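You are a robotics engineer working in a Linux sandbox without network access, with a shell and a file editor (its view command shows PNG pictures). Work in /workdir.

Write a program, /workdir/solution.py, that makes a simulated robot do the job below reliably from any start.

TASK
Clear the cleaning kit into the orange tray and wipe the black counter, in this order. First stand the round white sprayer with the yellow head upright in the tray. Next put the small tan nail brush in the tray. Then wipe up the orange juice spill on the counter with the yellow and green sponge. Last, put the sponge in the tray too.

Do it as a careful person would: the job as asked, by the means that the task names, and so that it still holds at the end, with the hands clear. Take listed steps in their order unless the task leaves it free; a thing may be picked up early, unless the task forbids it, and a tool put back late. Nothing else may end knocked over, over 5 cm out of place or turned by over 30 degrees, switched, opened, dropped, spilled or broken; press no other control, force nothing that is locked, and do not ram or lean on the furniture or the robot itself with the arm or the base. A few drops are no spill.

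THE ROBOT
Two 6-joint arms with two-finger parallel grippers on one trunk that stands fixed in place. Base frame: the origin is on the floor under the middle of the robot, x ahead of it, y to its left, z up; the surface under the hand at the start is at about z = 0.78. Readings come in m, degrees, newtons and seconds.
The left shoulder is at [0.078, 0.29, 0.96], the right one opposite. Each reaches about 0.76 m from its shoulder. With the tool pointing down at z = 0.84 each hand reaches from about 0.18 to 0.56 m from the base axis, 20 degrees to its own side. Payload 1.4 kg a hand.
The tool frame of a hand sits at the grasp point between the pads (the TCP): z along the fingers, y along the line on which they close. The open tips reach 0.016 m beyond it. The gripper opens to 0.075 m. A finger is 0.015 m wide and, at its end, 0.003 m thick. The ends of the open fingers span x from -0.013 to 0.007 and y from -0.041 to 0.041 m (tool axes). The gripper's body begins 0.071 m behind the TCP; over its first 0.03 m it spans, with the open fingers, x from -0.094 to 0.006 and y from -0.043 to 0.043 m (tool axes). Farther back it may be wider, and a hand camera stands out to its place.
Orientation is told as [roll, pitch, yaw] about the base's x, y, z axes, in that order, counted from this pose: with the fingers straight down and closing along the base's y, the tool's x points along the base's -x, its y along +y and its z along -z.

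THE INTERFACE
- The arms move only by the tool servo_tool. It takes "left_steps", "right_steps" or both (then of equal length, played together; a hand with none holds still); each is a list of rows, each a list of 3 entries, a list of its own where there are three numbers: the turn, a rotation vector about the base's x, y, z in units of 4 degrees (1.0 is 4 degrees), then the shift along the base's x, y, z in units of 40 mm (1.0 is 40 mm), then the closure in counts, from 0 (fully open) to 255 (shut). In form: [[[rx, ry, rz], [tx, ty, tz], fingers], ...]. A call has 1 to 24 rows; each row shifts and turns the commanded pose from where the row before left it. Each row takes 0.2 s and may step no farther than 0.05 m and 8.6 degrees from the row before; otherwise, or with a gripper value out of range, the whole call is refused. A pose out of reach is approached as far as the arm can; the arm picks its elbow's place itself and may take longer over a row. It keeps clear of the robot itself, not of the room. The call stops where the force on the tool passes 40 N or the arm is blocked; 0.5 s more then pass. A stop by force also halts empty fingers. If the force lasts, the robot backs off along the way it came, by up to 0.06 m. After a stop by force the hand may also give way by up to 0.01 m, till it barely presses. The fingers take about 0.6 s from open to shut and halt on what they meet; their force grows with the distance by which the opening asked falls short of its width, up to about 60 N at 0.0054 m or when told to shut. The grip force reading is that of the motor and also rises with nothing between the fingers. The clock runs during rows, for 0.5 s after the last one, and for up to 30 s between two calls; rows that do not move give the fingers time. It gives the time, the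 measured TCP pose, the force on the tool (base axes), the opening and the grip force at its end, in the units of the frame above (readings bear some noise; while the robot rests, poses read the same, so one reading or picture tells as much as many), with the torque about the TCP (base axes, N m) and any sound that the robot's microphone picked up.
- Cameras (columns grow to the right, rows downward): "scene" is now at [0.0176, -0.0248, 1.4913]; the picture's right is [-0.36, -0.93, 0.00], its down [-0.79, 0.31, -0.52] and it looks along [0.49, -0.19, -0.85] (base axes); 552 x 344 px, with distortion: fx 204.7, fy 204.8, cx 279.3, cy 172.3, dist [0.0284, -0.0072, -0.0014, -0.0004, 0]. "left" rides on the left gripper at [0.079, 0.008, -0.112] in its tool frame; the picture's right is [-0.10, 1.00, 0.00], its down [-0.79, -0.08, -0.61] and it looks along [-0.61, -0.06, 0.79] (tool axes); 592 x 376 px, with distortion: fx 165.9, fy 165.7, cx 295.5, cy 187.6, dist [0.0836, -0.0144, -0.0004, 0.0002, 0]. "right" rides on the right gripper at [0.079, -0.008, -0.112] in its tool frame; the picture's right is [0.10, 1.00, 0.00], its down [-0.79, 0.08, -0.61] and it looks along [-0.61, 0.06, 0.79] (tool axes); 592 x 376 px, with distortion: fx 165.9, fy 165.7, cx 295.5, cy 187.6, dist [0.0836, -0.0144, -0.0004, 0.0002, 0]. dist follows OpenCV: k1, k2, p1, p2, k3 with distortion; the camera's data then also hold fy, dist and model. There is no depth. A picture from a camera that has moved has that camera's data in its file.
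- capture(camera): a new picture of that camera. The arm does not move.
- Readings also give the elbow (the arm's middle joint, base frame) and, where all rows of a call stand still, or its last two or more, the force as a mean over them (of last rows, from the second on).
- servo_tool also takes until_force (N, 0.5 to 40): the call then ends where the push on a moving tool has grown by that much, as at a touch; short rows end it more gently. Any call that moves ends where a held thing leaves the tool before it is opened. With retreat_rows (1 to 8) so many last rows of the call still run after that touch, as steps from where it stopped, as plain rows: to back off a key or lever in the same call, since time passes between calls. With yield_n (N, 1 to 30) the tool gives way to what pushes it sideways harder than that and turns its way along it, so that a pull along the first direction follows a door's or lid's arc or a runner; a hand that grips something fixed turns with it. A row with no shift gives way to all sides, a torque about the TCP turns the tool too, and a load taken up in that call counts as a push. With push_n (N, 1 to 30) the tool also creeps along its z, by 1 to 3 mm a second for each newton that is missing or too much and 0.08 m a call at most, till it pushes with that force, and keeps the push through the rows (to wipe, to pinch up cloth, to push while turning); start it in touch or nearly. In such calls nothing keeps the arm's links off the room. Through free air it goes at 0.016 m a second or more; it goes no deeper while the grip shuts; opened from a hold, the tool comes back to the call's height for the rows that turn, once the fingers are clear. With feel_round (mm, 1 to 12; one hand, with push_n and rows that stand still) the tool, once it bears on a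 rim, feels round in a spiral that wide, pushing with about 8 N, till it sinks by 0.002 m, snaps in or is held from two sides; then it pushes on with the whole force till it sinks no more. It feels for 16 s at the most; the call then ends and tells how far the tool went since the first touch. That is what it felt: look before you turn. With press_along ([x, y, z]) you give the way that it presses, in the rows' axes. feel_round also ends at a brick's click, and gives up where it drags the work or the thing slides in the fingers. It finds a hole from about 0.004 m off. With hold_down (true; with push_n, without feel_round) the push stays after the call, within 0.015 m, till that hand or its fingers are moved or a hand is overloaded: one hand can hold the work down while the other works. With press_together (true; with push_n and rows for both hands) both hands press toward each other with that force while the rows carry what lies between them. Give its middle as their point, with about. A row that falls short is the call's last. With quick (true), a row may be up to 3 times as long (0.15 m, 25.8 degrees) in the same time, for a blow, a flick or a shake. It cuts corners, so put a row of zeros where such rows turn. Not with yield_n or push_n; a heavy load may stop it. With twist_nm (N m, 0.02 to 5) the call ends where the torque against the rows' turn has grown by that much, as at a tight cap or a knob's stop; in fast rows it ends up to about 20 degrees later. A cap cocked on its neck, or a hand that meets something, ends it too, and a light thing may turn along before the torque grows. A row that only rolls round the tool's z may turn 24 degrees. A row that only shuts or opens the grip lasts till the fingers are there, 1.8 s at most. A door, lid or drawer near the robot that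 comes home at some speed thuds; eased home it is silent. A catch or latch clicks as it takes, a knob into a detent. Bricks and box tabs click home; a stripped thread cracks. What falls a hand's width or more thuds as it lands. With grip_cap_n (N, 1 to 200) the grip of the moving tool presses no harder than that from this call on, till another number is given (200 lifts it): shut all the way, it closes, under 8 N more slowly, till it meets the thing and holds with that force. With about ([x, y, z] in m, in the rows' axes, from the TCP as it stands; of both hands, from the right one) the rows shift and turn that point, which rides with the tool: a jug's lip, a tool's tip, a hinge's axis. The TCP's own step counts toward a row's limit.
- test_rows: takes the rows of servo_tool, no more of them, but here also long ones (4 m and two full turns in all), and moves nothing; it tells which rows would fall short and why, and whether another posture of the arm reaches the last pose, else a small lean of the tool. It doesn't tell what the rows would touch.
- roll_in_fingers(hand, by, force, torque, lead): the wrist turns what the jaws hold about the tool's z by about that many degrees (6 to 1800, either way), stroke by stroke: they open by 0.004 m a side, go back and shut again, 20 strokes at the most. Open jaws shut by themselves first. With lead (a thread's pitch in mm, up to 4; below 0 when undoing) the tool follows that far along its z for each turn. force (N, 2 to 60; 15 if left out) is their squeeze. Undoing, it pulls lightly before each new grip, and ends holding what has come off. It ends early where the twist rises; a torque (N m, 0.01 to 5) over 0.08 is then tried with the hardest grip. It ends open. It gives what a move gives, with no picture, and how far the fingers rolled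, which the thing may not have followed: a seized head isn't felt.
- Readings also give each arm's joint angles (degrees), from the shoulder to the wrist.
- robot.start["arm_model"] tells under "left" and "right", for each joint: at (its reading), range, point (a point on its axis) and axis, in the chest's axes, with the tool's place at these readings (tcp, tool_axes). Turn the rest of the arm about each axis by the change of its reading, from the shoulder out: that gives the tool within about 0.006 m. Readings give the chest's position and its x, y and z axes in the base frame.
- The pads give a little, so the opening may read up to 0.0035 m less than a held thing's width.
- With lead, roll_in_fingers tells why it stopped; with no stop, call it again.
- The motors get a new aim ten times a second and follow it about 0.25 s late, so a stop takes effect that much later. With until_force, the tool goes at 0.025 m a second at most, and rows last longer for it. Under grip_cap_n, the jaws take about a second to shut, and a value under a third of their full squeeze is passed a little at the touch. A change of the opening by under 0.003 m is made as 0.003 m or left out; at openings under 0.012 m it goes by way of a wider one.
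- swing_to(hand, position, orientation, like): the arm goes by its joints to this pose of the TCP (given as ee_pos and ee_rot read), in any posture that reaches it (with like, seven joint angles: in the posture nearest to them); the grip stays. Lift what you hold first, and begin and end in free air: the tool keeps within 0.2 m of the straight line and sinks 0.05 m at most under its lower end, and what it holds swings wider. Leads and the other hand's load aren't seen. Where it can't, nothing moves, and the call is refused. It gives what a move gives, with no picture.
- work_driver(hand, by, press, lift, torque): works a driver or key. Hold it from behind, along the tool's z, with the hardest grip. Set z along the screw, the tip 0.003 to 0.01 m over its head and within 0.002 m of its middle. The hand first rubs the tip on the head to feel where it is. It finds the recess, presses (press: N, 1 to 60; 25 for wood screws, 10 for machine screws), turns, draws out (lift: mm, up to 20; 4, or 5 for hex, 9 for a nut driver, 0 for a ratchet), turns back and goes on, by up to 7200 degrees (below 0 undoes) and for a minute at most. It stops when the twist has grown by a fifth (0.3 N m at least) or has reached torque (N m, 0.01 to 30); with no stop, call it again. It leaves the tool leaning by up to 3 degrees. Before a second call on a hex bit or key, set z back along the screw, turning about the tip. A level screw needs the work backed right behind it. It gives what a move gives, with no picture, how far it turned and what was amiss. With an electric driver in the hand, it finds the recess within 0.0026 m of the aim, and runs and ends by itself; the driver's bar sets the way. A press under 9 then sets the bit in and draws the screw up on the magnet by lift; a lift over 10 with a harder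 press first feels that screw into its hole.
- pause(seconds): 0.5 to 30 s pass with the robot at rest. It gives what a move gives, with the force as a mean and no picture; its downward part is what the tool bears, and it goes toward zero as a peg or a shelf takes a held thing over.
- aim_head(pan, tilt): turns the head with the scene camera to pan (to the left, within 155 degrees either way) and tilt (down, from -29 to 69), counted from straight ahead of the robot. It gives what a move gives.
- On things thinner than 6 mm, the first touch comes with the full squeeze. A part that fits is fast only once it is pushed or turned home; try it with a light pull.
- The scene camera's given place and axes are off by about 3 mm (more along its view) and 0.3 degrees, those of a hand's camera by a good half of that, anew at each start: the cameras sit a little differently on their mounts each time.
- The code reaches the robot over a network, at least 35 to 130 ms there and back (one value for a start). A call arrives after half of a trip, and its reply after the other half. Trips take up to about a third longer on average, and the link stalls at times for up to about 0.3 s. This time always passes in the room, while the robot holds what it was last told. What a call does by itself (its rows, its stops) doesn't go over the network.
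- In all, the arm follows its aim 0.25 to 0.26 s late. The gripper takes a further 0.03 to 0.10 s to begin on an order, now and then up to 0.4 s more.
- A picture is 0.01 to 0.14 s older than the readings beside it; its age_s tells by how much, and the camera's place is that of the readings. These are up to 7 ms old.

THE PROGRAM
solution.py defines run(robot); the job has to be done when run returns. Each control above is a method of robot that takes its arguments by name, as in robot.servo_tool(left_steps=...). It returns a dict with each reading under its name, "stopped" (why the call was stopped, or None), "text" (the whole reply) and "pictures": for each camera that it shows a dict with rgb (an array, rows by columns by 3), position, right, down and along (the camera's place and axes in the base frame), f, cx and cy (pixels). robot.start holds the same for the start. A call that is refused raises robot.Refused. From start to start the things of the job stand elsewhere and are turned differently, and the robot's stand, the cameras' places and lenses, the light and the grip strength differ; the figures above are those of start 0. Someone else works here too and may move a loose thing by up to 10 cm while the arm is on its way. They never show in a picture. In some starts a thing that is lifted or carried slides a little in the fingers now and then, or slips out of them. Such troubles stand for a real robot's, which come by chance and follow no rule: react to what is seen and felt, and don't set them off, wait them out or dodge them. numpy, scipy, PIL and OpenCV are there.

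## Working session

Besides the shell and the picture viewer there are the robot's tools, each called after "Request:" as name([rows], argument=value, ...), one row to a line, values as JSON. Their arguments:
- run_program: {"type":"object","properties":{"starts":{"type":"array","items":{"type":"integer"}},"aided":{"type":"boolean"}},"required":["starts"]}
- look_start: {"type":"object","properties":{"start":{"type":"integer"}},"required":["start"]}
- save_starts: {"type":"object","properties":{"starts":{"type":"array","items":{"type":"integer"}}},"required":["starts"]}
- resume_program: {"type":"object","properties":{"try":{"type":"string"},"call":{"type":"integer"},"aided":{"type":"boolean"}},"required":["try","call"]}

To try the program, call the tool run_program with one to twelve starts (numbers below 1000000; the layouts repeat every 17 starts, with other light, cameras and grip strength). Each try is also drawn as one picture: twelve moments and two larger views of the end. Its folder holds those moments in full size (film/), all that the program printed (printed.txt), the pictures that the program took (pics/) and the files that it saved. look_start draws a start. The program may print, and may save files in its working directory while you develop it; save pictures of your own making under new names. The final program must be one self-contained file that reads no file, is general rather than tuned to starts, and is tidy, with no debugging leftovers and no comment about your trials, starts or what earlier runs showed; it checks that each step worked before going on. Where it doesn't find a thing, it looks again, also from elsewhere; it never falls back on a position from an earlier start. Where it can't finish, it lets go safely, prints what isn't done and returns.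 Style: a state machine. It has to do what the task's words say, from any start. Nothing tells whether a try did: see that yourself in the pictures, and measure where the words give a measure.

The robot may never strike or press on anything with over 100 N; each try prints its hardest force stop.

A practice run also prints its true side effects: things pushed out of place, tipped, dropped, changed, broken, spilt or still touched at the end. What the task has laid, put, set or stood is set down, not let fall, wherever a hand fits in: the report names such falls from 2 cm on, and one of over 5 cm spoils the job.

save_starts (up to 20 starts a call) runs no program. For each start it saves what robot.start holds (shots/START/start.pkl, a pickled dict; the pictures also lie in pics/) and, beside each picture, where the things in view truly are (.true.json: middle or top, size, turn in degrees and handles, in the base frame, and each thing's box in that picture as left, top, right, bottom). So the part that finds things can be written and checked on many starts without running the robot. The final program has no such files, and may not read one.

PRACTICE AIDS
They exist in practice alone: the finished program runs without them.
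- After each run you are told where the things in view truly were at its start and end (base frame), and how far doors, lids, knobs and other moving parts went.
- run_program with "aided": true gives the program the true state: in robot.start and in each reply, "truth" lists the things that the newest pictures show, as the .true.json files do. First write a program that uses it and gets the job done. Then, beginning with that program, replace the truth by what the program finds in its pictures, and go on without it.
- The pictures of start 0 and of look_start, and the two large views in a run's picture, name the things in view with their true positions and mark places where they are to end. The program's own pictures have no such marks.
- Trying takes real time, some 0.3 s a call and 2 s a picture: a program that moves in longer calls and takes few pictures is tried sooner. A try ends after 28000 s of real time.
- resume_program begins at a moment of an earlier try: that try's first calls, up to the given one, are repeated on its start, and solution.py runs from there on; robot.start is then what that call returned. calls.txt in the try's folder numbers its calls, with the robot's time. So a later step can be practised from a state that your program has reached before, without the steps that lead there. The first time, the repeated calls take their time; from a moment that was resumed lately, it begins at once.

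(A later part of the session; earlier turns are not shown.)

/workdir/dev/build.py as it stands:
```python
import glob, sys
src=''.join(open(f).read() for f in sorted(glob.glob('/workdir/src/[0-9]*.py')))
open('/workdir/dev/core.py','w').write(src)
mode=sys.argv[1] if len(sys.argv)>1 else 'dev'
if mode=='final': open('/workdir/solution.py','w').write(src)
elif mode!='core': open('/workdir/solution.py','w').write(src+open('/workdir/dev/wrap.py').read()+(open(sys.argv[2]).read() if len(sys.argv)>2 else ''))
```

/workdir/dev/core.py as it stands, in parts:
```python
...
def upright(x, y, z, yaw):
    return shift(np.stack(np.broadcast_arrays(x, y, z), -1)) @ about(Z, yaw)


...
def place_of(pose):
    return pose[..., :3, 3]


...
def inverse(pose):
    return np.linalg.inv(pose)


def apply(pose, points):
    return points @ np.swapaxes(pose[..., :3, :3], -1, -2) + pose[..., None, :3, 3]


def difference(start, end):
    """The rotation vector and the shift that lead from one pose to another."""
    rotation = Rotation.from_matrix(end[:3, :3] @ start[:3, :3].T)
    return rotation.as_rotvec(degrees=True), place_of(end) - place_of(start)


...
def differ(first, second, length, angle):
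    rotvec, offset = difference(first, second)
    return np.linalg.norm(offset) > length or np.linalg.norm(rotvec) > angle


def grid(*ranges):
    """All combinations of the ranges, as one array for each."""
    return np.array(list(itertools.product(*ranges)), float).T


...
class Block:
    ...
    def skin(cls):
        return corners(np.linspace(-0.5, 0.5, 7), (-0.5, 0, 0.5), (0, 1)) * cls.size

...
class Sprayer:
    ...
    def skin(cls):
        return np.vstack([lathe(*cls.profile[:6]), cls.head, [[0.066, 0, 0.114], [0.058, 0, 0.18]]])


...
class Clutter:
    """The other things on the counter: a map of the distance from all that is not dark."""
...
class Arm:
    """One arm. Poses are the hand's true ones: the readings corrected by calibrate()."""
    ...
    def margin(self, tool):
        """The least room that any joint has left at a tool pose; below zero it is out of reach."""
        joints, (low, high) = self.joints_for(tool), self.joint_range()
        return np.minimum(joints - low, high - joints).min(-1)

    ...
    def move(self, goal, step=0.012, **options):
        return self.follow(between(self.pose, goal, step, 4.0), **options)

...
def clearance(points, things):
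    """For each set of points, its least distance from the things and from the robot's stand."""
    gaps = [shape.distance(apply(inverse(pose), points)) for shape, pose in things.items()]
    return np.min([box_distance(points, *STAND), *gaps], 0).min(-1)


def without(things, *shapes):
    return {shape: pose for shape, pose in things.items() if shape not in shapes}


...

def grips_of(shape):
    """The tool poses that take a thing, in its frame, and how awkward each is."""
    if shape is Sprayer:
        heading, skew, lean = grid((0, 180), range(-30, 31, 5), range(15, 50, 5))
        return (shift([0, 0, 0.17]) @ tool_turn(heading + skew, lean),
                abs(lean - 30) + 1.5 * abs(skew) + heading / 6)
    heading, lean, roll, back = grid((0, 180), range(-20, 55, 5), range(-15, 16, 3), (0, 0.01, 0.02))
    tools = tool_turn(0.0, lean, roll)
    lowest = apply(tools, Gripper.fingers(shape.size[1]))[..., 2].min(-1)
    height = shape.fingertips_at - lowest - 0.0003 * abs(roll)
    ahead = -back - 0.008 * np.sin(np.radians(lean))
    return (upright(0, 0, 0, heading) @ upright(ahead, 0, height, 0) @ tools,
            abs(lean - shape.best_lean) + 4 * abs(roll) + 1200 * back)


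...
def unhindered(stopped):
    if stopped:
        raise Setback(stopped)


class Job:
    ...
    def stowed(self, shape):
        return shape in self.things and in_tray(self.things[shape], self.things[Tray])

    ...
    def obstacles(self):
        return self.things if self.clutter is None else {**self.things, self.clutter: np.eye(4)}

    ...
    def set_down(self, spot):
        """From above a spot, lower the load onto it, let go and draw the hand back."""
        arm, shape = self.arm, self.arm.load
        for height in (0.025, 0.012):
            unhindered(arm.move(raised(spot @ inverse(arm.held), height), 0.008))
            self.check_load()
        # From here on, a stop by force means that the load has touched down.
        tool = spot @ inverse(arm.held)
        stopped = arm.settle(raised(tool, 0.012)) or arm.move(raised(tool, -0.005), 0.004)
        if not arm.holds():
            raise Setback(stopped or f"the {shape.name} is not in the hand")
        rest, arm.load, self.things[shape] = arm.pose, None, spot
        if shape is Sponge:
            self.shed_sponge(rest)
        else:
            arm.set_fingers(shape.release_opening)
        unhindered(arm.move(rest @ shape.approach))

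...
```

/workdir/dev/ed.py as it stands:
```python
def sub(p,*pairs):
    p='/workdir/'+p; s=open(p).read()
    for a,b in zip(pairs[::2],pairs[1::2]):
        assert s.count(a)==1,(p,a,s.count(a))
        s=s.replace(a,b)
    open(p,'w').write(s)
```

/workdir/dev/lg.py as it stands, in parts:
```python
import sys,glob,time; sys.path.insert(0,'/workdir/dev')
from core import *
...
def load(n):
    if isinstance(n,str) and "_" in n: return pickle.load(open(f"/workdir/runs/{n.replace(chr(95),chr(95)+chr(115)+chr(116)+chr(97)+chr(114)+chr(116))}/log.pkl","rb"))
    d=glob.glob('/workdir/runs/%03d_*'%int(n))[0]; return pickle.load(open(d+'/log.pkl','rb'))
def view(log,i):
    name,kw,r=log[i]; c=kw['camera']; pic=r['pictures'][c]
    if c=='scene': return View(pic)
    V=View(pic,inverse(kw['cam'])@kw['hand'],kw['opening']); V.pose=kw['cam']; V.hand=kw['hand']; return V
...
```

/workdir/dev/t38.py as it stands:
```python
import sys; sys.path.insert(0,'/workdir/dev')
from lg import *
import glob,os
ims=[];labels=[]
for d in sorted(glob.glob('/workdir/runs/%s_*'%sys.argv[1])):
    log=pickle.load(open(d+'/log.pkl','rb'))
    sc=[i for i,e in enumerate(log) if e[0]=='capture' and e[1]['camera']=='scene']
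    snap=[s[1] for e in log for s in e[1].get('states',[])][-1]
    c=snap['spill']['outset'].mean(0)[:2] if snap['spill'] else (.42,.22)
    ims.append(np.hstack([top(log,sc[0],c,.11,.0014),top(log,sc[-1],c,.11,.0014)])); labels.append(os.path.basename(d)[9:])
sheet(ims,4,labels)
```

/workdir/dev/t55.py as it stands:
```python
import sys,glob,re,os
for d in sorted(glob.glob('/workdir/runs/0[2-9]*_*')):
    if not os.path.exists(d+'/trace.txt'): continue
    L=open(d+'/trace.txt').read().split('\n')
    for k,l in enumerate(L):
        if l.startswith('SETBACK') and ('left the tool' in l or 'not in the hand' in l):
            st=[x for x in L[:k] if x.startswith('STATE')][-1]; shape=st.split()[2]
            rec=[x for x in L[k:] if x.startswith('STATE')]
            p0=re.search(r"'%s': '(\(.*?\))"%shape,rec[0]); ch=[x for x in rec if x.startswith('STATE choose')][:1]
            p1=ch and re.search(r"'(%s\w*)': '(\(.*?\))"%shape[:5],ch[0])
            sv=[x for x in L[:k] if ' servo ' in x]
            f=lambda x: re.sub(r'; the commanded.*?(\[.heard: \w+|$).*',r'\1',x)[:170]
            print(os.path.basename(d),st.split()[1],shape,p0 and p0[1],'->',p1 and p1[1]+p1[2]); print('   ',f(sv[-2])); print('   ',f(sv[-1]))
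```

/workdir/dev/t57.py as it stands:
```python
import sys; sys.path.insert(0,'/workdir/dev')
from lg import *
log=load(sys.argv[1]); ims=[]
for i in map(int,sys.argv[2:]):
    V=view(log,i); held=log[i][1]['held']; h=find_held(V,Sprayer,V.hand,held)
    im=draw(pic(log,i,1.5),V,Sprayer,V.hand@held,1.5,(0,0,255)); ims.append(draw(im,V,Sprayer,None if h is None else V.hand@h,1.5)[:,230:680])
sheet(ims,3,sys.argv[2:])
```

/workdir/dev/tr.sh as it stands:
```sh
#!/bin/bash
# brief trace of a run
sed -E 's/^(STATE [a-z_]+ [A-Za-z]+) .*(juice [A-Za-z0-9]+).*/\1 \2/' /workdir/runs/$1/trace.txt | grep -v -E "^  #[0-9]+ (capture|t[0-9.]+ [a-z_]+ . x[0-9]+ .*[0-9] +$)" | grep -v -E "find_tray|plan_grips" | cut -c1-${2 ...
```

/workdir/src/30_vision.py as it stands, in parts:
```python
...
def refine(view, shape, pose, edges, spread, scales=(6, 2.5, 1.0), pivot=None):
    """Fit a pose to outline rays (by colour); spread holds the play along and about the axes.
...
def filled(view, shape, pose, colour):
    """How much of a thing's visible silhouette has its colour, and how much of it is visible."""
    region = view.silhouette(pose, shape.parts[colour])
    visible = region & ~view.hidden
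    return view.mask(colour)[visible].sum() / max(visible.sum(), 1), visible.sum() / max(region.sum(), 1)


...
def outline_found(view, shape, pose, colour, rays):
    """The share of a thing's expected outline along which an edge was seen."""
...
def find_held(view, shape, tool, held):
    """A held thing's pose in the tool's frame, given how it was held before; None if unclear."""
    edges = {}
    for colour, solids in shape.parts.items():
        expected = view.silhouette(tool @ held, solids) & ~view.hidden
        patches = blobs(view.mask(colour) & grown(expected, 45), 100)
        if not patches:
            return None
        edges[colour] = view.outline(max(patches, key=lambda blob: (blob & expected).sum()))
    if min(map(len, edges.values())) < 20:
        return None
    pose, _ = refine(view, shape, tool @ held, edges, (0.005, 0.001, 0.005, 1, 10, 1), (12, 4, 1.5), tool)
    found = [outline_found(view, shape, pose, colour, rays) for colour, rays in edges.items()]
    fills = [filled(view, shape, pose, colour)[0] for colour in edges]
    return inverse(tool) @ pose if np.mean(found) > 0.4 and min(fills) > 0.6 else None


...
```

View /workdir/runs/034_start75031/film.png

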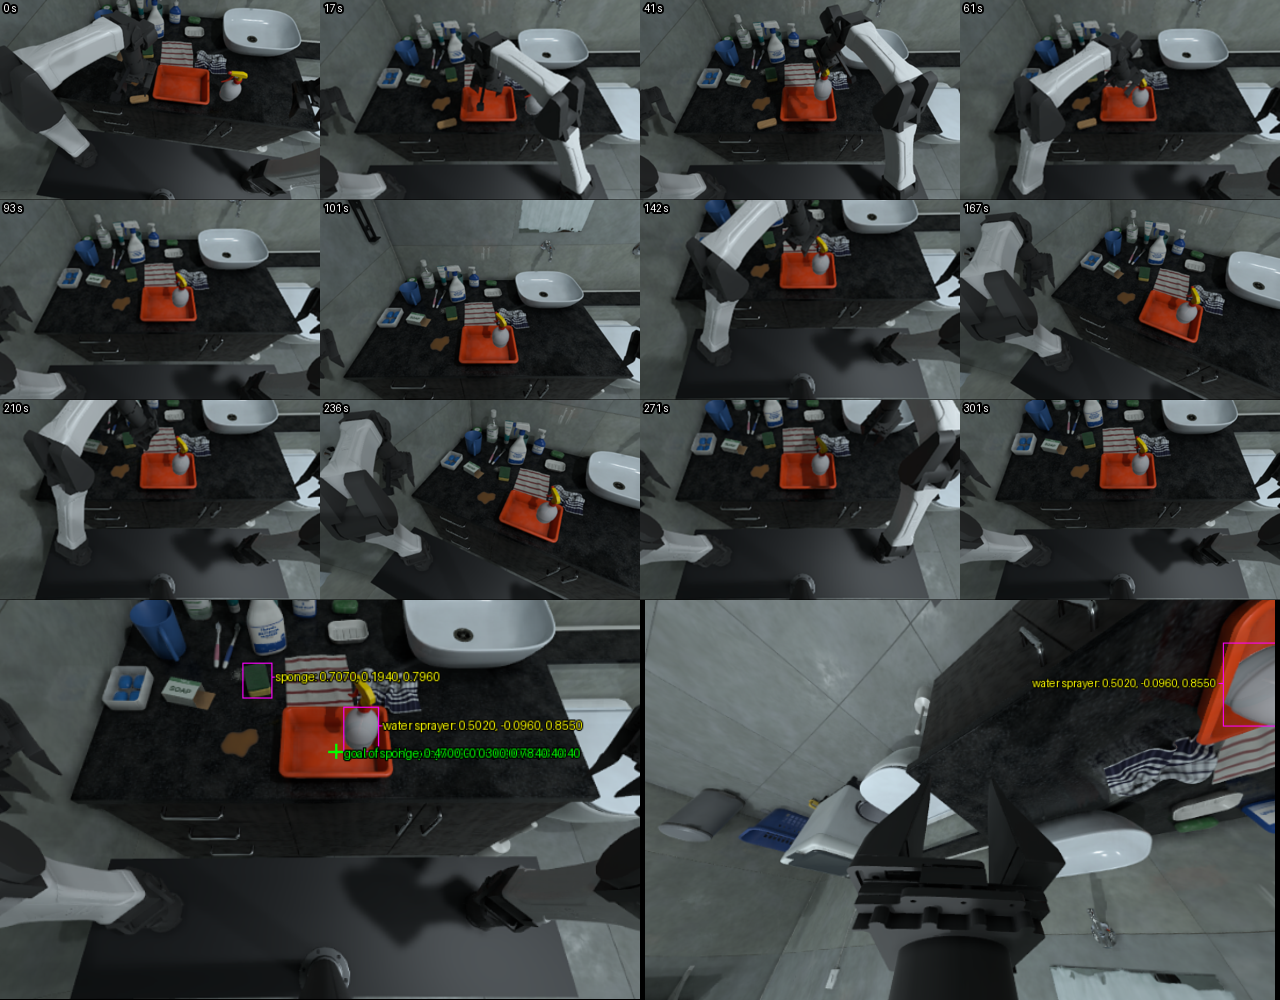

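```bash
cd /workdir; python3 dev/t55.py 2>&1 | tail -40; python3 dev/t57.py 034_75013 29 32 34
```

```text
021_start11011 stow Brush (0.306 0.185 0.780 y68 t0) -> []
      #60 t78.5 servo l x4  [0.3118, 0.1873, 0.8333] [0.9, -21.2, -109.5] [0.1, -0.2, -3.1] 0.0351 58.7   err 0.3 -1.2 -0.0
      #62 t83.2 servo l x13  [0.331, 0.1611, 0.9098] [0.9, -20.5, -106.1] [0.8, 0.4, -0.4] 0.0 44.9 stopped in row 5 (left hand): the held thing left the tool
021_start12012 stow Brush (0.362 0.182 0.780 y105 t0) -> []
      #60 t80.5 servo l x4  [0.356, 0.1801, 0.8302] [-4.4, -19.6, -68.6] [-0.5, 0.0, -2.5] 0.0352 56.2   err 1.1 -1.6 -0.3
      #62 t84.2 servo l x13  [0.3878, 0.1377, 0.9115] [-4.4, -19.7, -68.8] [0.4, -0.3, -0.7] 0.0 41.6 stopped in row 6 (left hand): the held thing left the tool
021_start3003 stow Brush (0.329 0.242 0.780 y11 t0) -> []
      #61 t84.5 servo l x4  [0.3231, 0.2512, 0.8245] [1.0, -14.7, 13.9] [-0.7, -1.7, -3.4] 0.0353 52.1   err -0.8 0.5 -0.5
      #63 t88.7 servo l x18  [0.3464, 0.2352, 0.8705] [0.8, -13.3, 4.4] [-0.4, -0.3, 0.0] 0.0 34.4 stopped in row 5 (left hand): the held thing left the tool
024_start3003 stow Brush (0.416 0.310 0.780 y138 t0) -> []
      #146 t267.8 servo l x4  [0.408, 0.3141, 0.825] [-5.7, -16.1, -36.8] [0.5, 0.7, -3.7] 0.0353 51.6  ['stops so far: 1, the hardest at 44 N'] err 1.9 0.1 0.6
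      #148 t272.0 servo l x14  [0.4551, 0.2507, 0.892] [-5.8, -16.6, -50.1] [0.0, 0.9, -0.1] 0.0 38.1 stopped in row 6 (left hand): the held thing left the tool
027_start31009 stow Sprayer (0.457 -0.213 0.780 y91 t0) -> []
      #27 t35.9 servo r x4  [0.4606, -0.2145, 0.9877] [-1.9, -30.6, 92.7] [-5.2, -0.6, 0.0] 0.0146 55.8   err 0.9 1.4 2.4
      #29 t38.2 servo r x16  [0.4649, -0.2167, 1.0448] [-2.7, -29.5, 75.1] [-0.8, -0.3, 0.1] 0.0 40.9 stopped in row 4 (right hand): the held thing left the tool
029_start41 stow Sprayer (0.352 -0.277 0.780 y90 t0) -> Sprayer(0.352 -0.282 0.780 y77 t0)
      #28 t43.1 servo r x4  [0.3535, -0.2741, 0.9834] [-5.5, -31.2, 92.7] [-0.6, -0.7, -5.8] 0.0197 51.7   err 1.4 4.1 2.7
      #30 t45.9 servo r x19  [0.356, -0.2746, 1.0468] [-6.1, -32.2, 77.6] [0.4, -0.3, -0.3] 0.0 40.2 stopped in row 4 (right hand): the held thing left the tool
031_start42004 set_aside Sprayer (0.359 -0.281 0.780 y90 t0) -> Sprayer(0.358 -0.279 0.780 y72 t0)
      #28 t42.5 servo r x4  [0.3641, -0.2669, 0.9775] [-3.6, -28.8, 94.2] [3.5, -0.4, -3.2] 0.0192 50.3   err 1.6 0.6 3.4
      #30 t45.6 servo r x4  [0.3635, -0.2775, 0.9955] [-5.1, -31.0, 80.4] [1.1, -0.5, -1.0] 0.0 39.6 stopped in row 4 (right hand): the held thing left the tool
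032_start53003 grasp Brush (0.274 0.203 0.780 y66 t0) -> Brush(0.280 0.205 0.780 y68 t0)
      #70 t104.0 servo l x6  [0.2769, 0.2053, 0.808] [-0.8, -20.6, -112.7] [-0.7, 1.5, 2.1] 0.0353 49.7  
      #71 t105.6 servo l x4  [0.2786, 0.2045, 0.8341] [-0.2, -20.6, -112.9] [1.0, -0.9, -2.4] 0.0 18.5 stopped in row 4 (left hand): the held thing left the tool
032_start53007 grasp Brush (0.360 0.313 0.780 y108 t0) -> Brush(0.369 0.320 0.780 y105 t0)
      #59 t81.8 servo l x6  [0.3524, 0.3243, 0.8076] [3.2, -20.5, -75.0] [-0.9, -0.5, 1.7] 0.0351 55.2  
      #60 t83.6 servo l x4  [0.3562, 0.325, 0.8362] [4.1, -20.5, -75.3] [-3.0, -0.7, -0.6] 0.0 39.8 stopped in row 4 (left hand): the held thing left the tool
034_start75031 stow Brush (0.365 0.176 0.780 y106 t0) -> []
      #60 t79.2 servo l x4  [0.3578, 0.1828, 0.8314] [-3.7, -20.0, -68.1] [0.7, 0.4, -2.5] 0.0352 56.1   err 0.0 0.1 -0.2
      #62 t83.6 servo l x13  [0.3791, 0.1552, 0.9124] [-3.3, -20.4, -68.3] [0.7, 0.3, -0.6] 0.0 39.9 stopped in row 5 (left hand): the held thing left the tool['heard: thud
034_start75048 grasp Sprayer (0.463 -0.274 0.780 y91 t0) -> Sprayer(0.457 -0.277 0.780 y84 t0)
      #25 t35.2 servo r x6  [0.4604, -0.2681, 0.9544] [-4.2, -30.5, 90.4] [3.7, -0.7, 0.8] 0.02 56.2  
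      #26 t36.7 servo r x4  [0.4594, -0.2694, 0.9744] [-3.0, -30.3, 89.9] [-2.6, 0.0, -1.7] 0.022 0.3   err 3.6 0.9 3.5
```

View /workdir/viz/a.png

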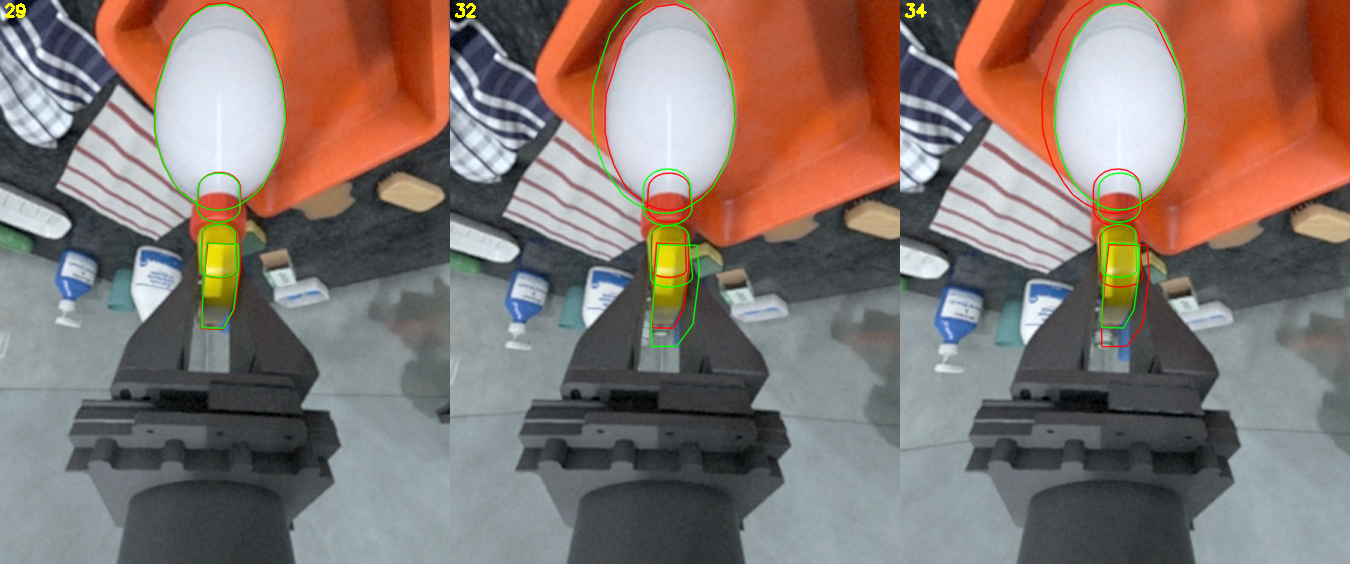

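```bash
cd /workdir; bash dev/tr.sh 034_start75013 170 | sed -n 1,50p; cat dev/t40.py
```

```text
STATE survey None juice None
STATE choose None juice 750
STATE calibrate Sprayer juice 750
    calibrate (np.True_, array([-0.7171,  0.305 , -0.0808, -3.7347, -2.1498, -3.9329]), array([-0.0192, -0.0063, -0.0066]))
STATE reach Sprayer juice 750
    look_closely Sprayer(0.359 -0.227 0.776 y90 t0)
STATE grasp Sprayer juice 750
  #15 t28.7 servo r x4  [0.3574, -0.2795, 0.9714] [6.2, -27.5, 84.1] [-3.0, 0.4, 0.2] 0.0599 0.1   err 1.1 0.5 0.1
    look_closely Sprayer(0.357 -0.226 0.774 y89 t0)
  #17 t30.1 servo r x3  [0.3577, -0.2558, 0.9621] [6.2, -27.6, 83.7] [4.1, -1.9, 0.8] 0.0599 0.1   err 1.4 -1.2 -2.2
    look_closely Sprayer(0.357 -0.224 0.774 y90 t0)
  #19 t31.2 servo r x1  [0.3571, -0.2459, 0.959] [5.5, -27.4, 84.1] [6.0, -2.5, 1.3] 0.0599 0.1   err -0.4 -0.1 0.3
  #20 t32.0 servo r x1  [0.3568, -0.2403, 0.9553] [6.1, -27.0, 84.2] [-4.5, -1.2, -1.7] 0.0599 0.0   err 0.9 0.4 1.5
  #21 t32.8 servo r x1  [0.3577, -0.2345, 0.9548] [5.7, -27.3, 84.4] [4.7, -1.8, 1.3] 0.0599 0.1   err 0.3 -0.4 -0.3
  #22 t33.6 servo r x1  [0.3578, -0.2283, 0.953] [5.4, -27.0, 84.0] [3.7, -0.7, 1.3] 0.0599 0.0   err -0.1 -0.4 -0.7
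  #23 t34.5 servo r x1  [0.357, -0.222, 0.9494] [5.8, -27.0, 84.4] [0.9, -0.8, 2.0] 0.0599 0.0   err 0.5 0.6 0.7
  #26 t38.3 servo r x4  [0.3546, -0.2208, 0.9717] [6.9, -27.0, 83.8] [-0.3, -0.3, -3.5] 0.0192 59.8   err 0.9 1.7 1.0
    find_held (array([ 1.3257,  0.3892, -0.5779]), array([ 0.0012, -0.0023, -0.0025]))
STATE stow Sprayer juice 750
    plan_spot (0.402 -0.006 0.784 y46 t0)
    find_held (array([-0.0388, -0.1564, -0.7697]), array([-0.0015,  0.0002,  0.0009]))
  #31 t45.1 servo r x7  [0.4099, -0.0117, 0.974] [2.1, -25.5, 39.8] [4.4, 4.3, 0.5] 0.0192 59.8   err 3.9 -3.1 2.9
    find_held (array([2.4958, 3.5117, 1.2299]), array([ 0.0163,  0.0008, -0.0133]))
  #33 t46.9 servo r x4  [0.4192, 0.0029, 0.9564] [4.7, -22.8, 39.9] [-6.7, -4.2, -5.6] 0.0192 60.5   err -0.4 -0.2 -3.6
    find_held (array([-2.5071, -3.6721, -0.8839]), array([-0.0165, -0.0011,  0.0134]))
  #35 t48.4 servo r x2  [0.4102, -0.0091, 0.9627] [3.1, -25.6, 39.9] [9.0, 6.8, 1.0] 0.0192 60.2   err 1.3 -1.2 2.6
  #36 t49.8 servo r x4  [0.4098, -0.0066, 0.9534] [2.5, -27.0, 40.3] [8.8, 4.5, 1.4] 0.0192 59.5   err -3.9 1.3 -3.6
  #38 t53.7 servo r x6  [0.3724, -0.0452, 0.9755] [2.7, -27.9, 40.4] [3.8, 2.4, 2.1] 0.0503 0.0   err -5.5 0.6 -1.9
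STATE survey Sprayer juice 750
STATE choose Sprayer juice 747
STATE calibrate Brush juice 747
    calibrate (np.True_, array([ 0.4343,  0.1429,  0.1111,  0.2828,  1.2885, -0.1043]), array([-0.0036,  0.0044, -0.0011]))
STATE reach Brush juice 747
    look_closely Brush(0.286 0.325 0.780 y118 t0)
STATE grasp Brush juice 747
  #52 t79.0 servo l x3  [0.2858, 0.3325, 0.8429] [-0.4, -21.2, -61.0] [-1.1, 2.4, 2.1] 0.0622 0.2   err -0.9 0.9 1.1
    look_closely Brush(0.286 0.323 0.779 y118 t0)
  #54 t80.9 servo l x1  [0.2851, 0.3274, 0.8353] [-0.5, -21.4, -61.0] [0.3, 2.1, 1.8] 0.0622 0.0   err -0.5 -1.1 1.5
  #55 t81.7 servo l x1  [0.2873, 0.3261, 0.8297] [0.3, -21.4, -61.9] [2.2, 1.0, 2.0] 0.0622 0.1   err -0.6 0.3 -0.4
  #56 t82.5 servo l x1  [0.2887, 0.3236, 0.8209] [0.4, -21.5, -62.1] [0.2, 0.9, 1.3] 0.0622 0.0   err -0.3 0.3 1.0
  #57 t83.4 servo l x1  [0.2885, 0.3226, 0.8137] [-0.1, -21.0, -61.4] [-0.5, -0.4, 1.5] 0.0622 0.1   err 1.4 -0.3 0.1
  #58 t84.2 servo l x1  [0.2912, 0.3182, 0.8066] [0.1, -21.4, -61.6] [-0.7, 1.9, 1.1] 0.0622 0.0   err -1.0 -0.0 0.6
  #61 t87.8 servo l x4  [0.2902, 0.3177, 0.8327] [0.2, -21.5, -61.7] [0.2, 1.0, -2.3] 0.0352 59.8   err -0.6 -0.6 -1.2
STATE stow Brush juice 747
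    plan_spot (0.316 0.043 0.784 y91 t0)
  #66 t97.9 servo l x7  [0.3201, 0.0376, 0.837] [-0.7, -21.3, -88.8] [1.0, 0.6, 1.5] 0.0352 60.0   err -0.4 -0.3 -0.2
  #68 t99.1 servo l x2  [0.3207, 0.0379, 0.8235] [-0.5, -21.3, -89.2] [1.8, -0.8, 1.4] 0.0352 59.8   err 0.0 0.3 0.2
  #70 t100.9 servo l x5  [0.3225, 0.036, 0.8141] [0.0, -21.4, -88.9] [0.1, 0.9, 6.3] 0.0352 60.1   err -4.4 2.0 -6.3
  #72 t104.7 servo l x6  [0.3198, 0.0604, 0.8708] [-0.2, -21.2, -89.1] [-1.0, -1.1, -2.1] 0.0481 0.1   err 3.3 -1.7 8.4
STATE survey Brush juice 747
import sys,glob,re,os
for d in sorted(sum([glob.glob('/workdir/runs/%s_*'%p) for p in sys.argv[1:]],[])):
    L=open(d+'/trace.txt').read().split('\n'); out=[]; spot=None; shape=None; wait=False; states=[]; held=[]
    for l in L:
        if l.startswith('STATE'):
            st=l.split()[1]; states.append(st)
            if wait and st!='survey':
                m=re.search(r"'%s': '\((\S+) (\S+) \S+ y(\S+) "%shape,l)
                if m and spot: out.append('%s %3.0f %3.0f y%3.0f'%(shape[:3],1000*(float(m[1])-spot[0]),1000*(float(m[2])-spot[1]),(float(m[3])-spot[2]+90)%180-90))
                else: out.append(shape[:3]+' ??')
                wait=False
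            if st=='stow': shape=l.split()[2]; wait=True
        m=re.search(r"plan_spot \((\S+) (\S+) \S+ y(\S+) ",l)
        if m: spot=[float(x) for x in m.groups()]
        m=re.search(r"find_held \(array\(\[(.*)\]\), array\(\[(.*)\]\)",l)
        if m: held.append('%.0f/%.0f'%(max(abs(float(x)) for x in m[1].split(',')),1000*max(abs(float(x)) for x in m[2].split(','))))
        elif 'find_held' in l: held.append('-')
    txt='\n'.join(L)
    print(os.path.basename(d).ljust(14),' | '.join(out),' '.join(held),'wipes',states.count('wipe'),'aside',states.count('set_aside'),'nudge',states.count('nudge'),'cling',txt.count('lies_flat False'),'left',txt.count('left the tool'))
```

```bash
cd /workdir; cp dev/core.py dev/core_old.py; cat > /tmp/e.py <<'EOF'
import sys; sys.path.insert(0,'/workdir/dev')
from ed import sub
sub('src/30_vision.py','''    pose, _ = refine(view, shape, tool @ held, edges, (0.005, 0.001, 0.005, 1, 10, 1), (12, 4, 1.5), tool)
    found = [outline_found(view, shape, pose, colour, rays) for colour, rays in edges.items()]
    fills = [filled(view, shape, pose, colour)[0] for colour in edges]
    return inverse(tool) @ pose if np.mean(found) > 0.4 and min(fills) > 0.6 else None
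''','''    best, best_share = None, 0.4
    for scales in ((2.5, 1.5), (12, 4, 1.5)):   # for a thing that has stayed, and for one that has slid
        pose, _ = refine(view, shape, tool @ held, edges, (0.005, 0.001, 0.005, 1, 10, 1), scales, tool)
        share = np.mean([outline_found(view, shape, pose, colour, rays) for colour, rays in edges.items()])
        if share > best_share and all(filled(view, shape, pose, colour)[0] > 0.6 for colour in edges):
            best, best_share = inverse(tool) @ pose, share
    return best
''')
EOF
python3 /tmp/e.py; python3 dev/build.py core; cat > dev/t58.py <<'EOF'
import sys; sys.path.insert(0,'/workdir/dev')
from lg import *
import core, core_old, os
from multiprocessing import Pool
def one(d):
    log=pickle.load(open(d+'/log.pkl','rb')); out=[]
    for i,(n,kw,r) in enumerate(log):
        if n=='capture' and kw.get('camera')!='scene' and kw.get('held') is not None and 0.012<kw['opening']<0.024 and kw['held'][2,3]>0.1:
            V=view(log,i); held=kw['held']
            a=core_old.find_held(V,core_old.Sprayer,V.hand,held); b=find_held(V,Sprayer,V.hand,held)
            f=lambda h:'-' if h is None else '%.0f/%.0f'%(np.linalg.norm(difference(held,h)[0]),1000*np.linalg.norm(difference(held,h)[1]))
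            if (a is None)!=(b is None) or (a is not None and differ(a,b,0.003,1.5)) or a is None: out.append((i,f(a),f(b)))
            else: out.append(f(b))
    return os.path.basename(d),out
ds=sorted(sum([glob.glob('/workdir/runs/%s_*'%p) for p in sys.argv[1:]],[]))
ds=[d for d in ds if os.path.exists(d+'/log.pkl')]
with Pool(6) as p:
    for r in p.imap(one,ds): print(*r)
EOF
nproc; python3 dev/t58.py 027 029 031 032 033 034
```

```text
2
027_start31001 ['1/4', '2/2', '2/4', '1/0']
027_start31002 ['1/3', '1/2', '1/2', '1/1']
027_start31003 ['1/3', '1/3', '1/1', '1/0']
027_start31004 ['1/14', '1/2', '1/1', '0/0']
027_start31005 ['2/3', '1/2', '1/3', '1/2']
027_start31006 ['1/1', '1/2', '0/0', '0/0']
027_start31007 ['1/4', '1/1', '1/2', '1/0']
027_start31008 ['1/2', '1/1', '1/2', '0/1']
027_start31009 ['1/19', '1/1', '1/1', '1/1', '0/0']
027_start31010 ['1/4', '2/2', '1/1', '1/0']
027_start31011 ['1/3', '2/3', '1/3', '1/0']
027_start31012 ['1/1', '2/2', '1/2', '0/0']
029_start41 ['1/2', '2/3', '1/2', '1/2', '0/0']
029_start44 ['1/1', '1/1', '0/1', '0/0']
031_start42001 ['0/1', '0/1', '1/1', '0/0']
031_start42002 ['1/2', '1/1', '0/1', '0/0']
031_start42003 ['1/1', '1/2', '1/2', '0/0']
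031_start42004 ['3/3', '0/3', '1/1', '0/1', '0/1']
031_start42005 ['1/2', '1/2', '1/2', '0/0']
031_start42006 ['1/1', '1/2', '0/1', '0/0']
031_start42007 ['1/2', '0/2', '1/1', '0/0']
031_start42008 ['1/1', '0/1', '1/1', '0/0']
031_start42009 ['0/2', '0/2', '0/1', '0/1']
031_start42010 ['1/2', '1/2', '0/0', '1/1']
031_start42011 ['1/3', '1/1', '0/1', '0/0']
031_start42012 ['0/2', '0/2', '1/1', '0/0']
032_start53001 ['0/1', '1/1', '0/1', '0/0']
032_start53002 ['1/2', '0/1', '1/2', '0/0']
032_start53003 ['1/2', '1/1', '0/1', '0/0']
032_start53004 ['1/1', '1/1', '1/1', '0/0']
032_start53005 ['0/1', '0/1', '1/1', '0/0']
032_start53006 ['0/1', '0/2', '0/1', '1/1']
032_start53007 ['0/1', '0/1', '1/1', '0/1']
032_start53008 ['1/3', '1/2', '1/4', '0/0']
032_start53009 ['2/2', '1/2', '1/1', '0/0']
032_start53010 ['1/2', '1/1', '0/0', '0/0']
032_start53011 ['1/20', '0/1', '0/0', '1/1', '1/2', '1/1', '0/0']
032_start53012 ['0/1', '0/1', '0/1', '0/0']
033_start64000 ['1/1', '0/1', '1/2', '0/0']
033_start64001 ['1/1', '1/2', '0/1', '0/0']
033_start64002 ['1/2', '1/1', '1/1', '1/1']
033_start64003 ['1/2', '0/1', '1/1', '0/1']
033_start64004 ['1/2', '1/2', '0/0', '0/1']
033_start64005 ['1/3', '0/1', '0/1', '0/1']
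033_start64006 ['0/1', '0/1', '1/2', '0/0']
033_start64007 ['1/1', '1/1', '0/0', '0/0']
033_start64008 ['1/2', '1/1', '0/1', '0/0']
033_start64009 ['0/2', '0/2', '0/1', '0/0']
033_start64010 ['1/1', '1/2', '1/1', '0/0']
033_start64011 ['1/1', '1/2', '0/0', '0/0']
034_start75011 ['2/3', '1/2', '0/0', '0/0']
034_start75012 ['1/2', '0/1', '0/0', '0/0']
034_start75013 ['2/3', '1/1', (32, '4/16', '1/1'), '5/16']
034_start75014 ['1/2', '1/2', '0/0', '0/0']
034_start75028 ['2/3', '1/1', '0/1', '0/0']
034_start75029 ['1/3', '0/1', '1/1', '0/0']
034_start75030 ['1/2', '1/2', '1/1', '1/0']
034_start75031 ['1/1', '1/2', '1/1', '0/0']
034_start75045 ['1/3', '0/2', '0/2', '0/0']
034_start75046 ['1/3', '1/1', '0/1', '0/0']
034_start75047 ['1/2', '1/1', '0/0', '0/0']
034_start75048 ['1/1', '1/2', '0/1', '0/0']
```

```bash
cd /workdir; cat > /tmp/e.py <<'EOF'
import sys; sys.path.insert(0,'/workdir/dev')
from ed import sub
sub('src/50_plans.py','''def grips_of(shape):''','''def plan_way_in(arm, obstacles):
    """The end of a level move that takes the load from the counter's edge in to beside the tray.

    None if it is that far in already, or if the way is not free.
    """
    depth = obstacles[Tray][0, 3] - (arm.pose @ arm.held)[0, 3]
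    ahead, aside = grid(np.arange(0.02, max(depth, 0.03), 0.01), np.arange(-0.06, 0.061, 0.01))
    tools = upright(*np.multiply.outer([ahead, aside], np.linspace(0, 1, 7)), 0, 0) @ arm.pose
    points = np.concatenate([arm.skin(tools, arm.opening), apply(tools @ arm.held, arm.load.skin())], -2)
    gaps = clearance(points, without(obstacles, arm.load))
    free = ((arm.margin(tools[:, 1:]).min(1) > 3) & (gaps[:, -1] > 0.015)
            & (gaps.min(1) > np.minimum(gaps[:, 0], 0.015) - 0.001))
    if depth < 0.03 or not free.any():
        return None
    return tools[free][np.argmax((ahead - 0.3 * abs(aside))[free]), -1]


def grips_of(shape):''')
sub('src/60_job.py','''        arm, shape = self.arm, self.arm.load
        for _ in range(4):
            held, spot = arm.held''','''        arm, shape = self.arm, self.arm.load
        inside = None if self.stowed(shape) else plan_way_in(arm, self.obstacles())
        if inside is not None:
            unhindered(arm.move(inside))
        for _ in range(4):
            held, spot = arm.held''')
EOF
python3 /tmp/e.py; python3 dev/build.py core; cat > dev/t59.py <<'EOF'
import sys; sys.path.insert(0,'/workdir/dev')
from lg import *
import core,os
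class R:
    def __init__(s,st): s.start=st
for d in sorted(sum([glob.glob('/workdir/runs/%s_*'%p) for p in sys.argv[1:]],[])):
    log=pickle.load(open(d+'/log.pkl','rb')); out=[]
    for i,n,snap in [(i,s[0],s[1]) for i,e in enumerate(log) for s in e[1].get('states',[])]:
        if n!='stow': continue
        cl=Clutter.__new__(Clutter); cl.__dict__.update(snap['clutter'])
        things={getattr(core,k):v for k,v in snap['things'].items()}
        arm=Arm(R(log[0][2]),snap['side']); a=snap['arms'][snap['side']]
        arm.joint_error,arm.base_error,arm.held,arm.read_pose,arm.opening=a['joint_error'],a['base_error'],a['held'],a['read_pose'],a['opening']
        arm.load=getattr(core,a['load'])
        t=time.time(); g=plan_way_in(arm,{**things,cl:np.eye(4)}); t=time.time()-t
        p=place_of(arm.pose@arm.held)
        out.append('%s depth %4.0f %s %.2fs'%(a['load'][:3],1000*(things[Tray][0,3]-p[0]),'-' if g is None else (1000*place_of(g-arm.pose)).round()[:2],t))
    print(os.path.basename(d),' | '.join(out))
EOF
grep -n "def snap" -A16 dev/wrap.py; python3 dev/t59.py 033 034 031
```

```text
031_start42001 Spr depth   13 - 0.01s | Bru depth   94 [90.  0.] 0.06s | Spo depth -111 - 0.01s
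031_start42002 Spr depth    9 - 0.01s | Bru depth  110 [110.   0.] 0.06s | Spo depth -131 - 0.01s
031_start42003 Spr depth   18 - 0.01s | Bru depth   99 [90.  0.] 0.04s | Spo depth  -50 - 0.01s
031_start42004 Spr depth   -5 - 0.01s | Bru depth   86 [80.  0.] 0.04s | Spo depth  -90 - 0.01s
031_start42005 Spr depth   17 - 0.01s | Bru depth  103 [100.   0.] 0.04s | Spo depth  -69 - 0.01s
031_start42006 Spr depth   19 - 0.01s | Bru depth   24 - 0.01s | Spo depth  -90 - 0.01s
031_start42007 Spr depth  -13 - 0.01s | Bru depth   11 - 0.01s | Spo depth -112 - 0.01s
031_start42008 Spr depth  -15 - 0.01s | Bru depth   68 [60.  0.] 0.03s | Spo depth -140 - 0.01s
031_start42009 Spr depth   14 - 0.01s | Bru depth   95 [90. 10.] 0.04s | Spo depth -103 - 0.01s
031_start42010 Spr depth  -25 - 0.01s | Bru depth   38 [30.  0.] 0.01s | Spo depth -131 - 0.01s
031_start42011 Spr depth   -8 - 0.01s | Bru depth   92 [90.  0.] 0.04s | Spo depth   -8 - 0.01s
031_start42012 Spr depth    4 - 0.01s | Bru depth  -10 - 0.01s | Spo depth -162 - 0.01s
033_start64000 Spr depth   15 - 0.01s | Bru depth  115 [110.   0.] 0.05s | Spo depth -128 - 0.01s
033_start64001 Spr depth   17 - 0.01s | Bru depth   97 [90.  0.] 0.04s | Spo depth -108 - 0.01s
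033_start64002 Spr depth   -4 - 0.01s | Bru depth   67 [60.  0.] 0.02s | Spo depth -112 - 0.01s
033_start64003 Spr depth   12 - 0.01s | Bru depth  103 [100.   0.] 0.05s | Spo depth -125 - 0.01s
033_start64004 Spr depth   14 - 0.01s | Bru depth  103 [100.   0.] 0.05s | Spo depth  -89 - 0.01s
033_start64005 Spr depth  -13 - 0.01s | Bru depth    9 - 0.01s | Spo depth  -99 - 0.01s
033_start64006 Spr depth  -15 - 0.01s | Bru depth   93 [90.  0.] 0.04s | Spo depth  -42 - 0.01s
033_start64007 Spr depth   13 - 0.01s | Bru depth   83 [80.  0.] 0.03s | Spo depth -106 - 0.01s
033_start64008 Spr depth  -23 - 0.01s | Bru depth   43 [40.  0.] 0.02s | Spo depth -110 - 0.01s
033_start64009 Spr depth   -6 - 0.01s | Bru depth   90 [80.  0.] 0.03s | Spo depth -114 - 0.01s
033_start64010 Spr depth    6 - 0.01s | Bru depth   89 [80.  0.] 0.04s | Spo depth  -95 - 0.01s
033_start64011 Spr depth  -20 - 0.01s | Bru depth   67 [60.  0.] 0.03s | Spo depth -123 - 0.01s
034_start75011 Spr depth   19 - 0.01s | Bru depth   98 [90.  0.] 0.04s | Spo depth -128 - 0.01s
034_start75012 Spr depth    6 - 0.01s | Bru depth   77 [70. 10.] 0.03s | Spo depth -141 - 0.01s
034_start75013 Spr depth   11 - 0.01s | Bru depth   82 [80.  0.] 0.04s | Spo depth  -72 - 0.01s
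034_start75014 Spr depth   15 - 0.01s | Bru depth  108 [100.   0.] 0.05s | Spo depth -110 - 0.01s
034_start75028 Spr depth   18 - 0.01s | Bru depth   96 [90.  0.] 0.04s | Spo depth -130 - 0.01s
034_start75029 Spr depth    5 - 0.01s | Bru depth   70 [70.  0.] 0.03s | Spo depth  -99 - 0.01s
034_start75030 Spr depth   12 - 0.01s | Bru depth   82 [80.  0.] 0.04s | Spo depth  -71 - 0.01s
034_start75031 Spr depth   16 - 0.01s | Bru depth  109 [100.   0.] 0.05s
034_start75045 Spr depth   14 - 0.01s | Bru depth   95 [90.  0.] 0.04s | Spo depth -132 - 0.01s
034_start75046 Spr depth    4 - 0.01s | Bru depth   69 [60.  0.] 0.02s | Spo depth -119 - 0.01s
034_start75047 Spr depth   12 - 0.01s | Bru depth   79 [70.  0.] 0.03s | Spo depth -132 - 0.01s
034_start75048 Spr depth   22 - 0.01s | Bru depth  111 [110.   0.] 0.05s | Spo depth  -91 - 0.01s
```

```bash
cd /workdir; python3 dev/build.py dev; python3 dev/t38.py 034
```

```text
(no output)
```

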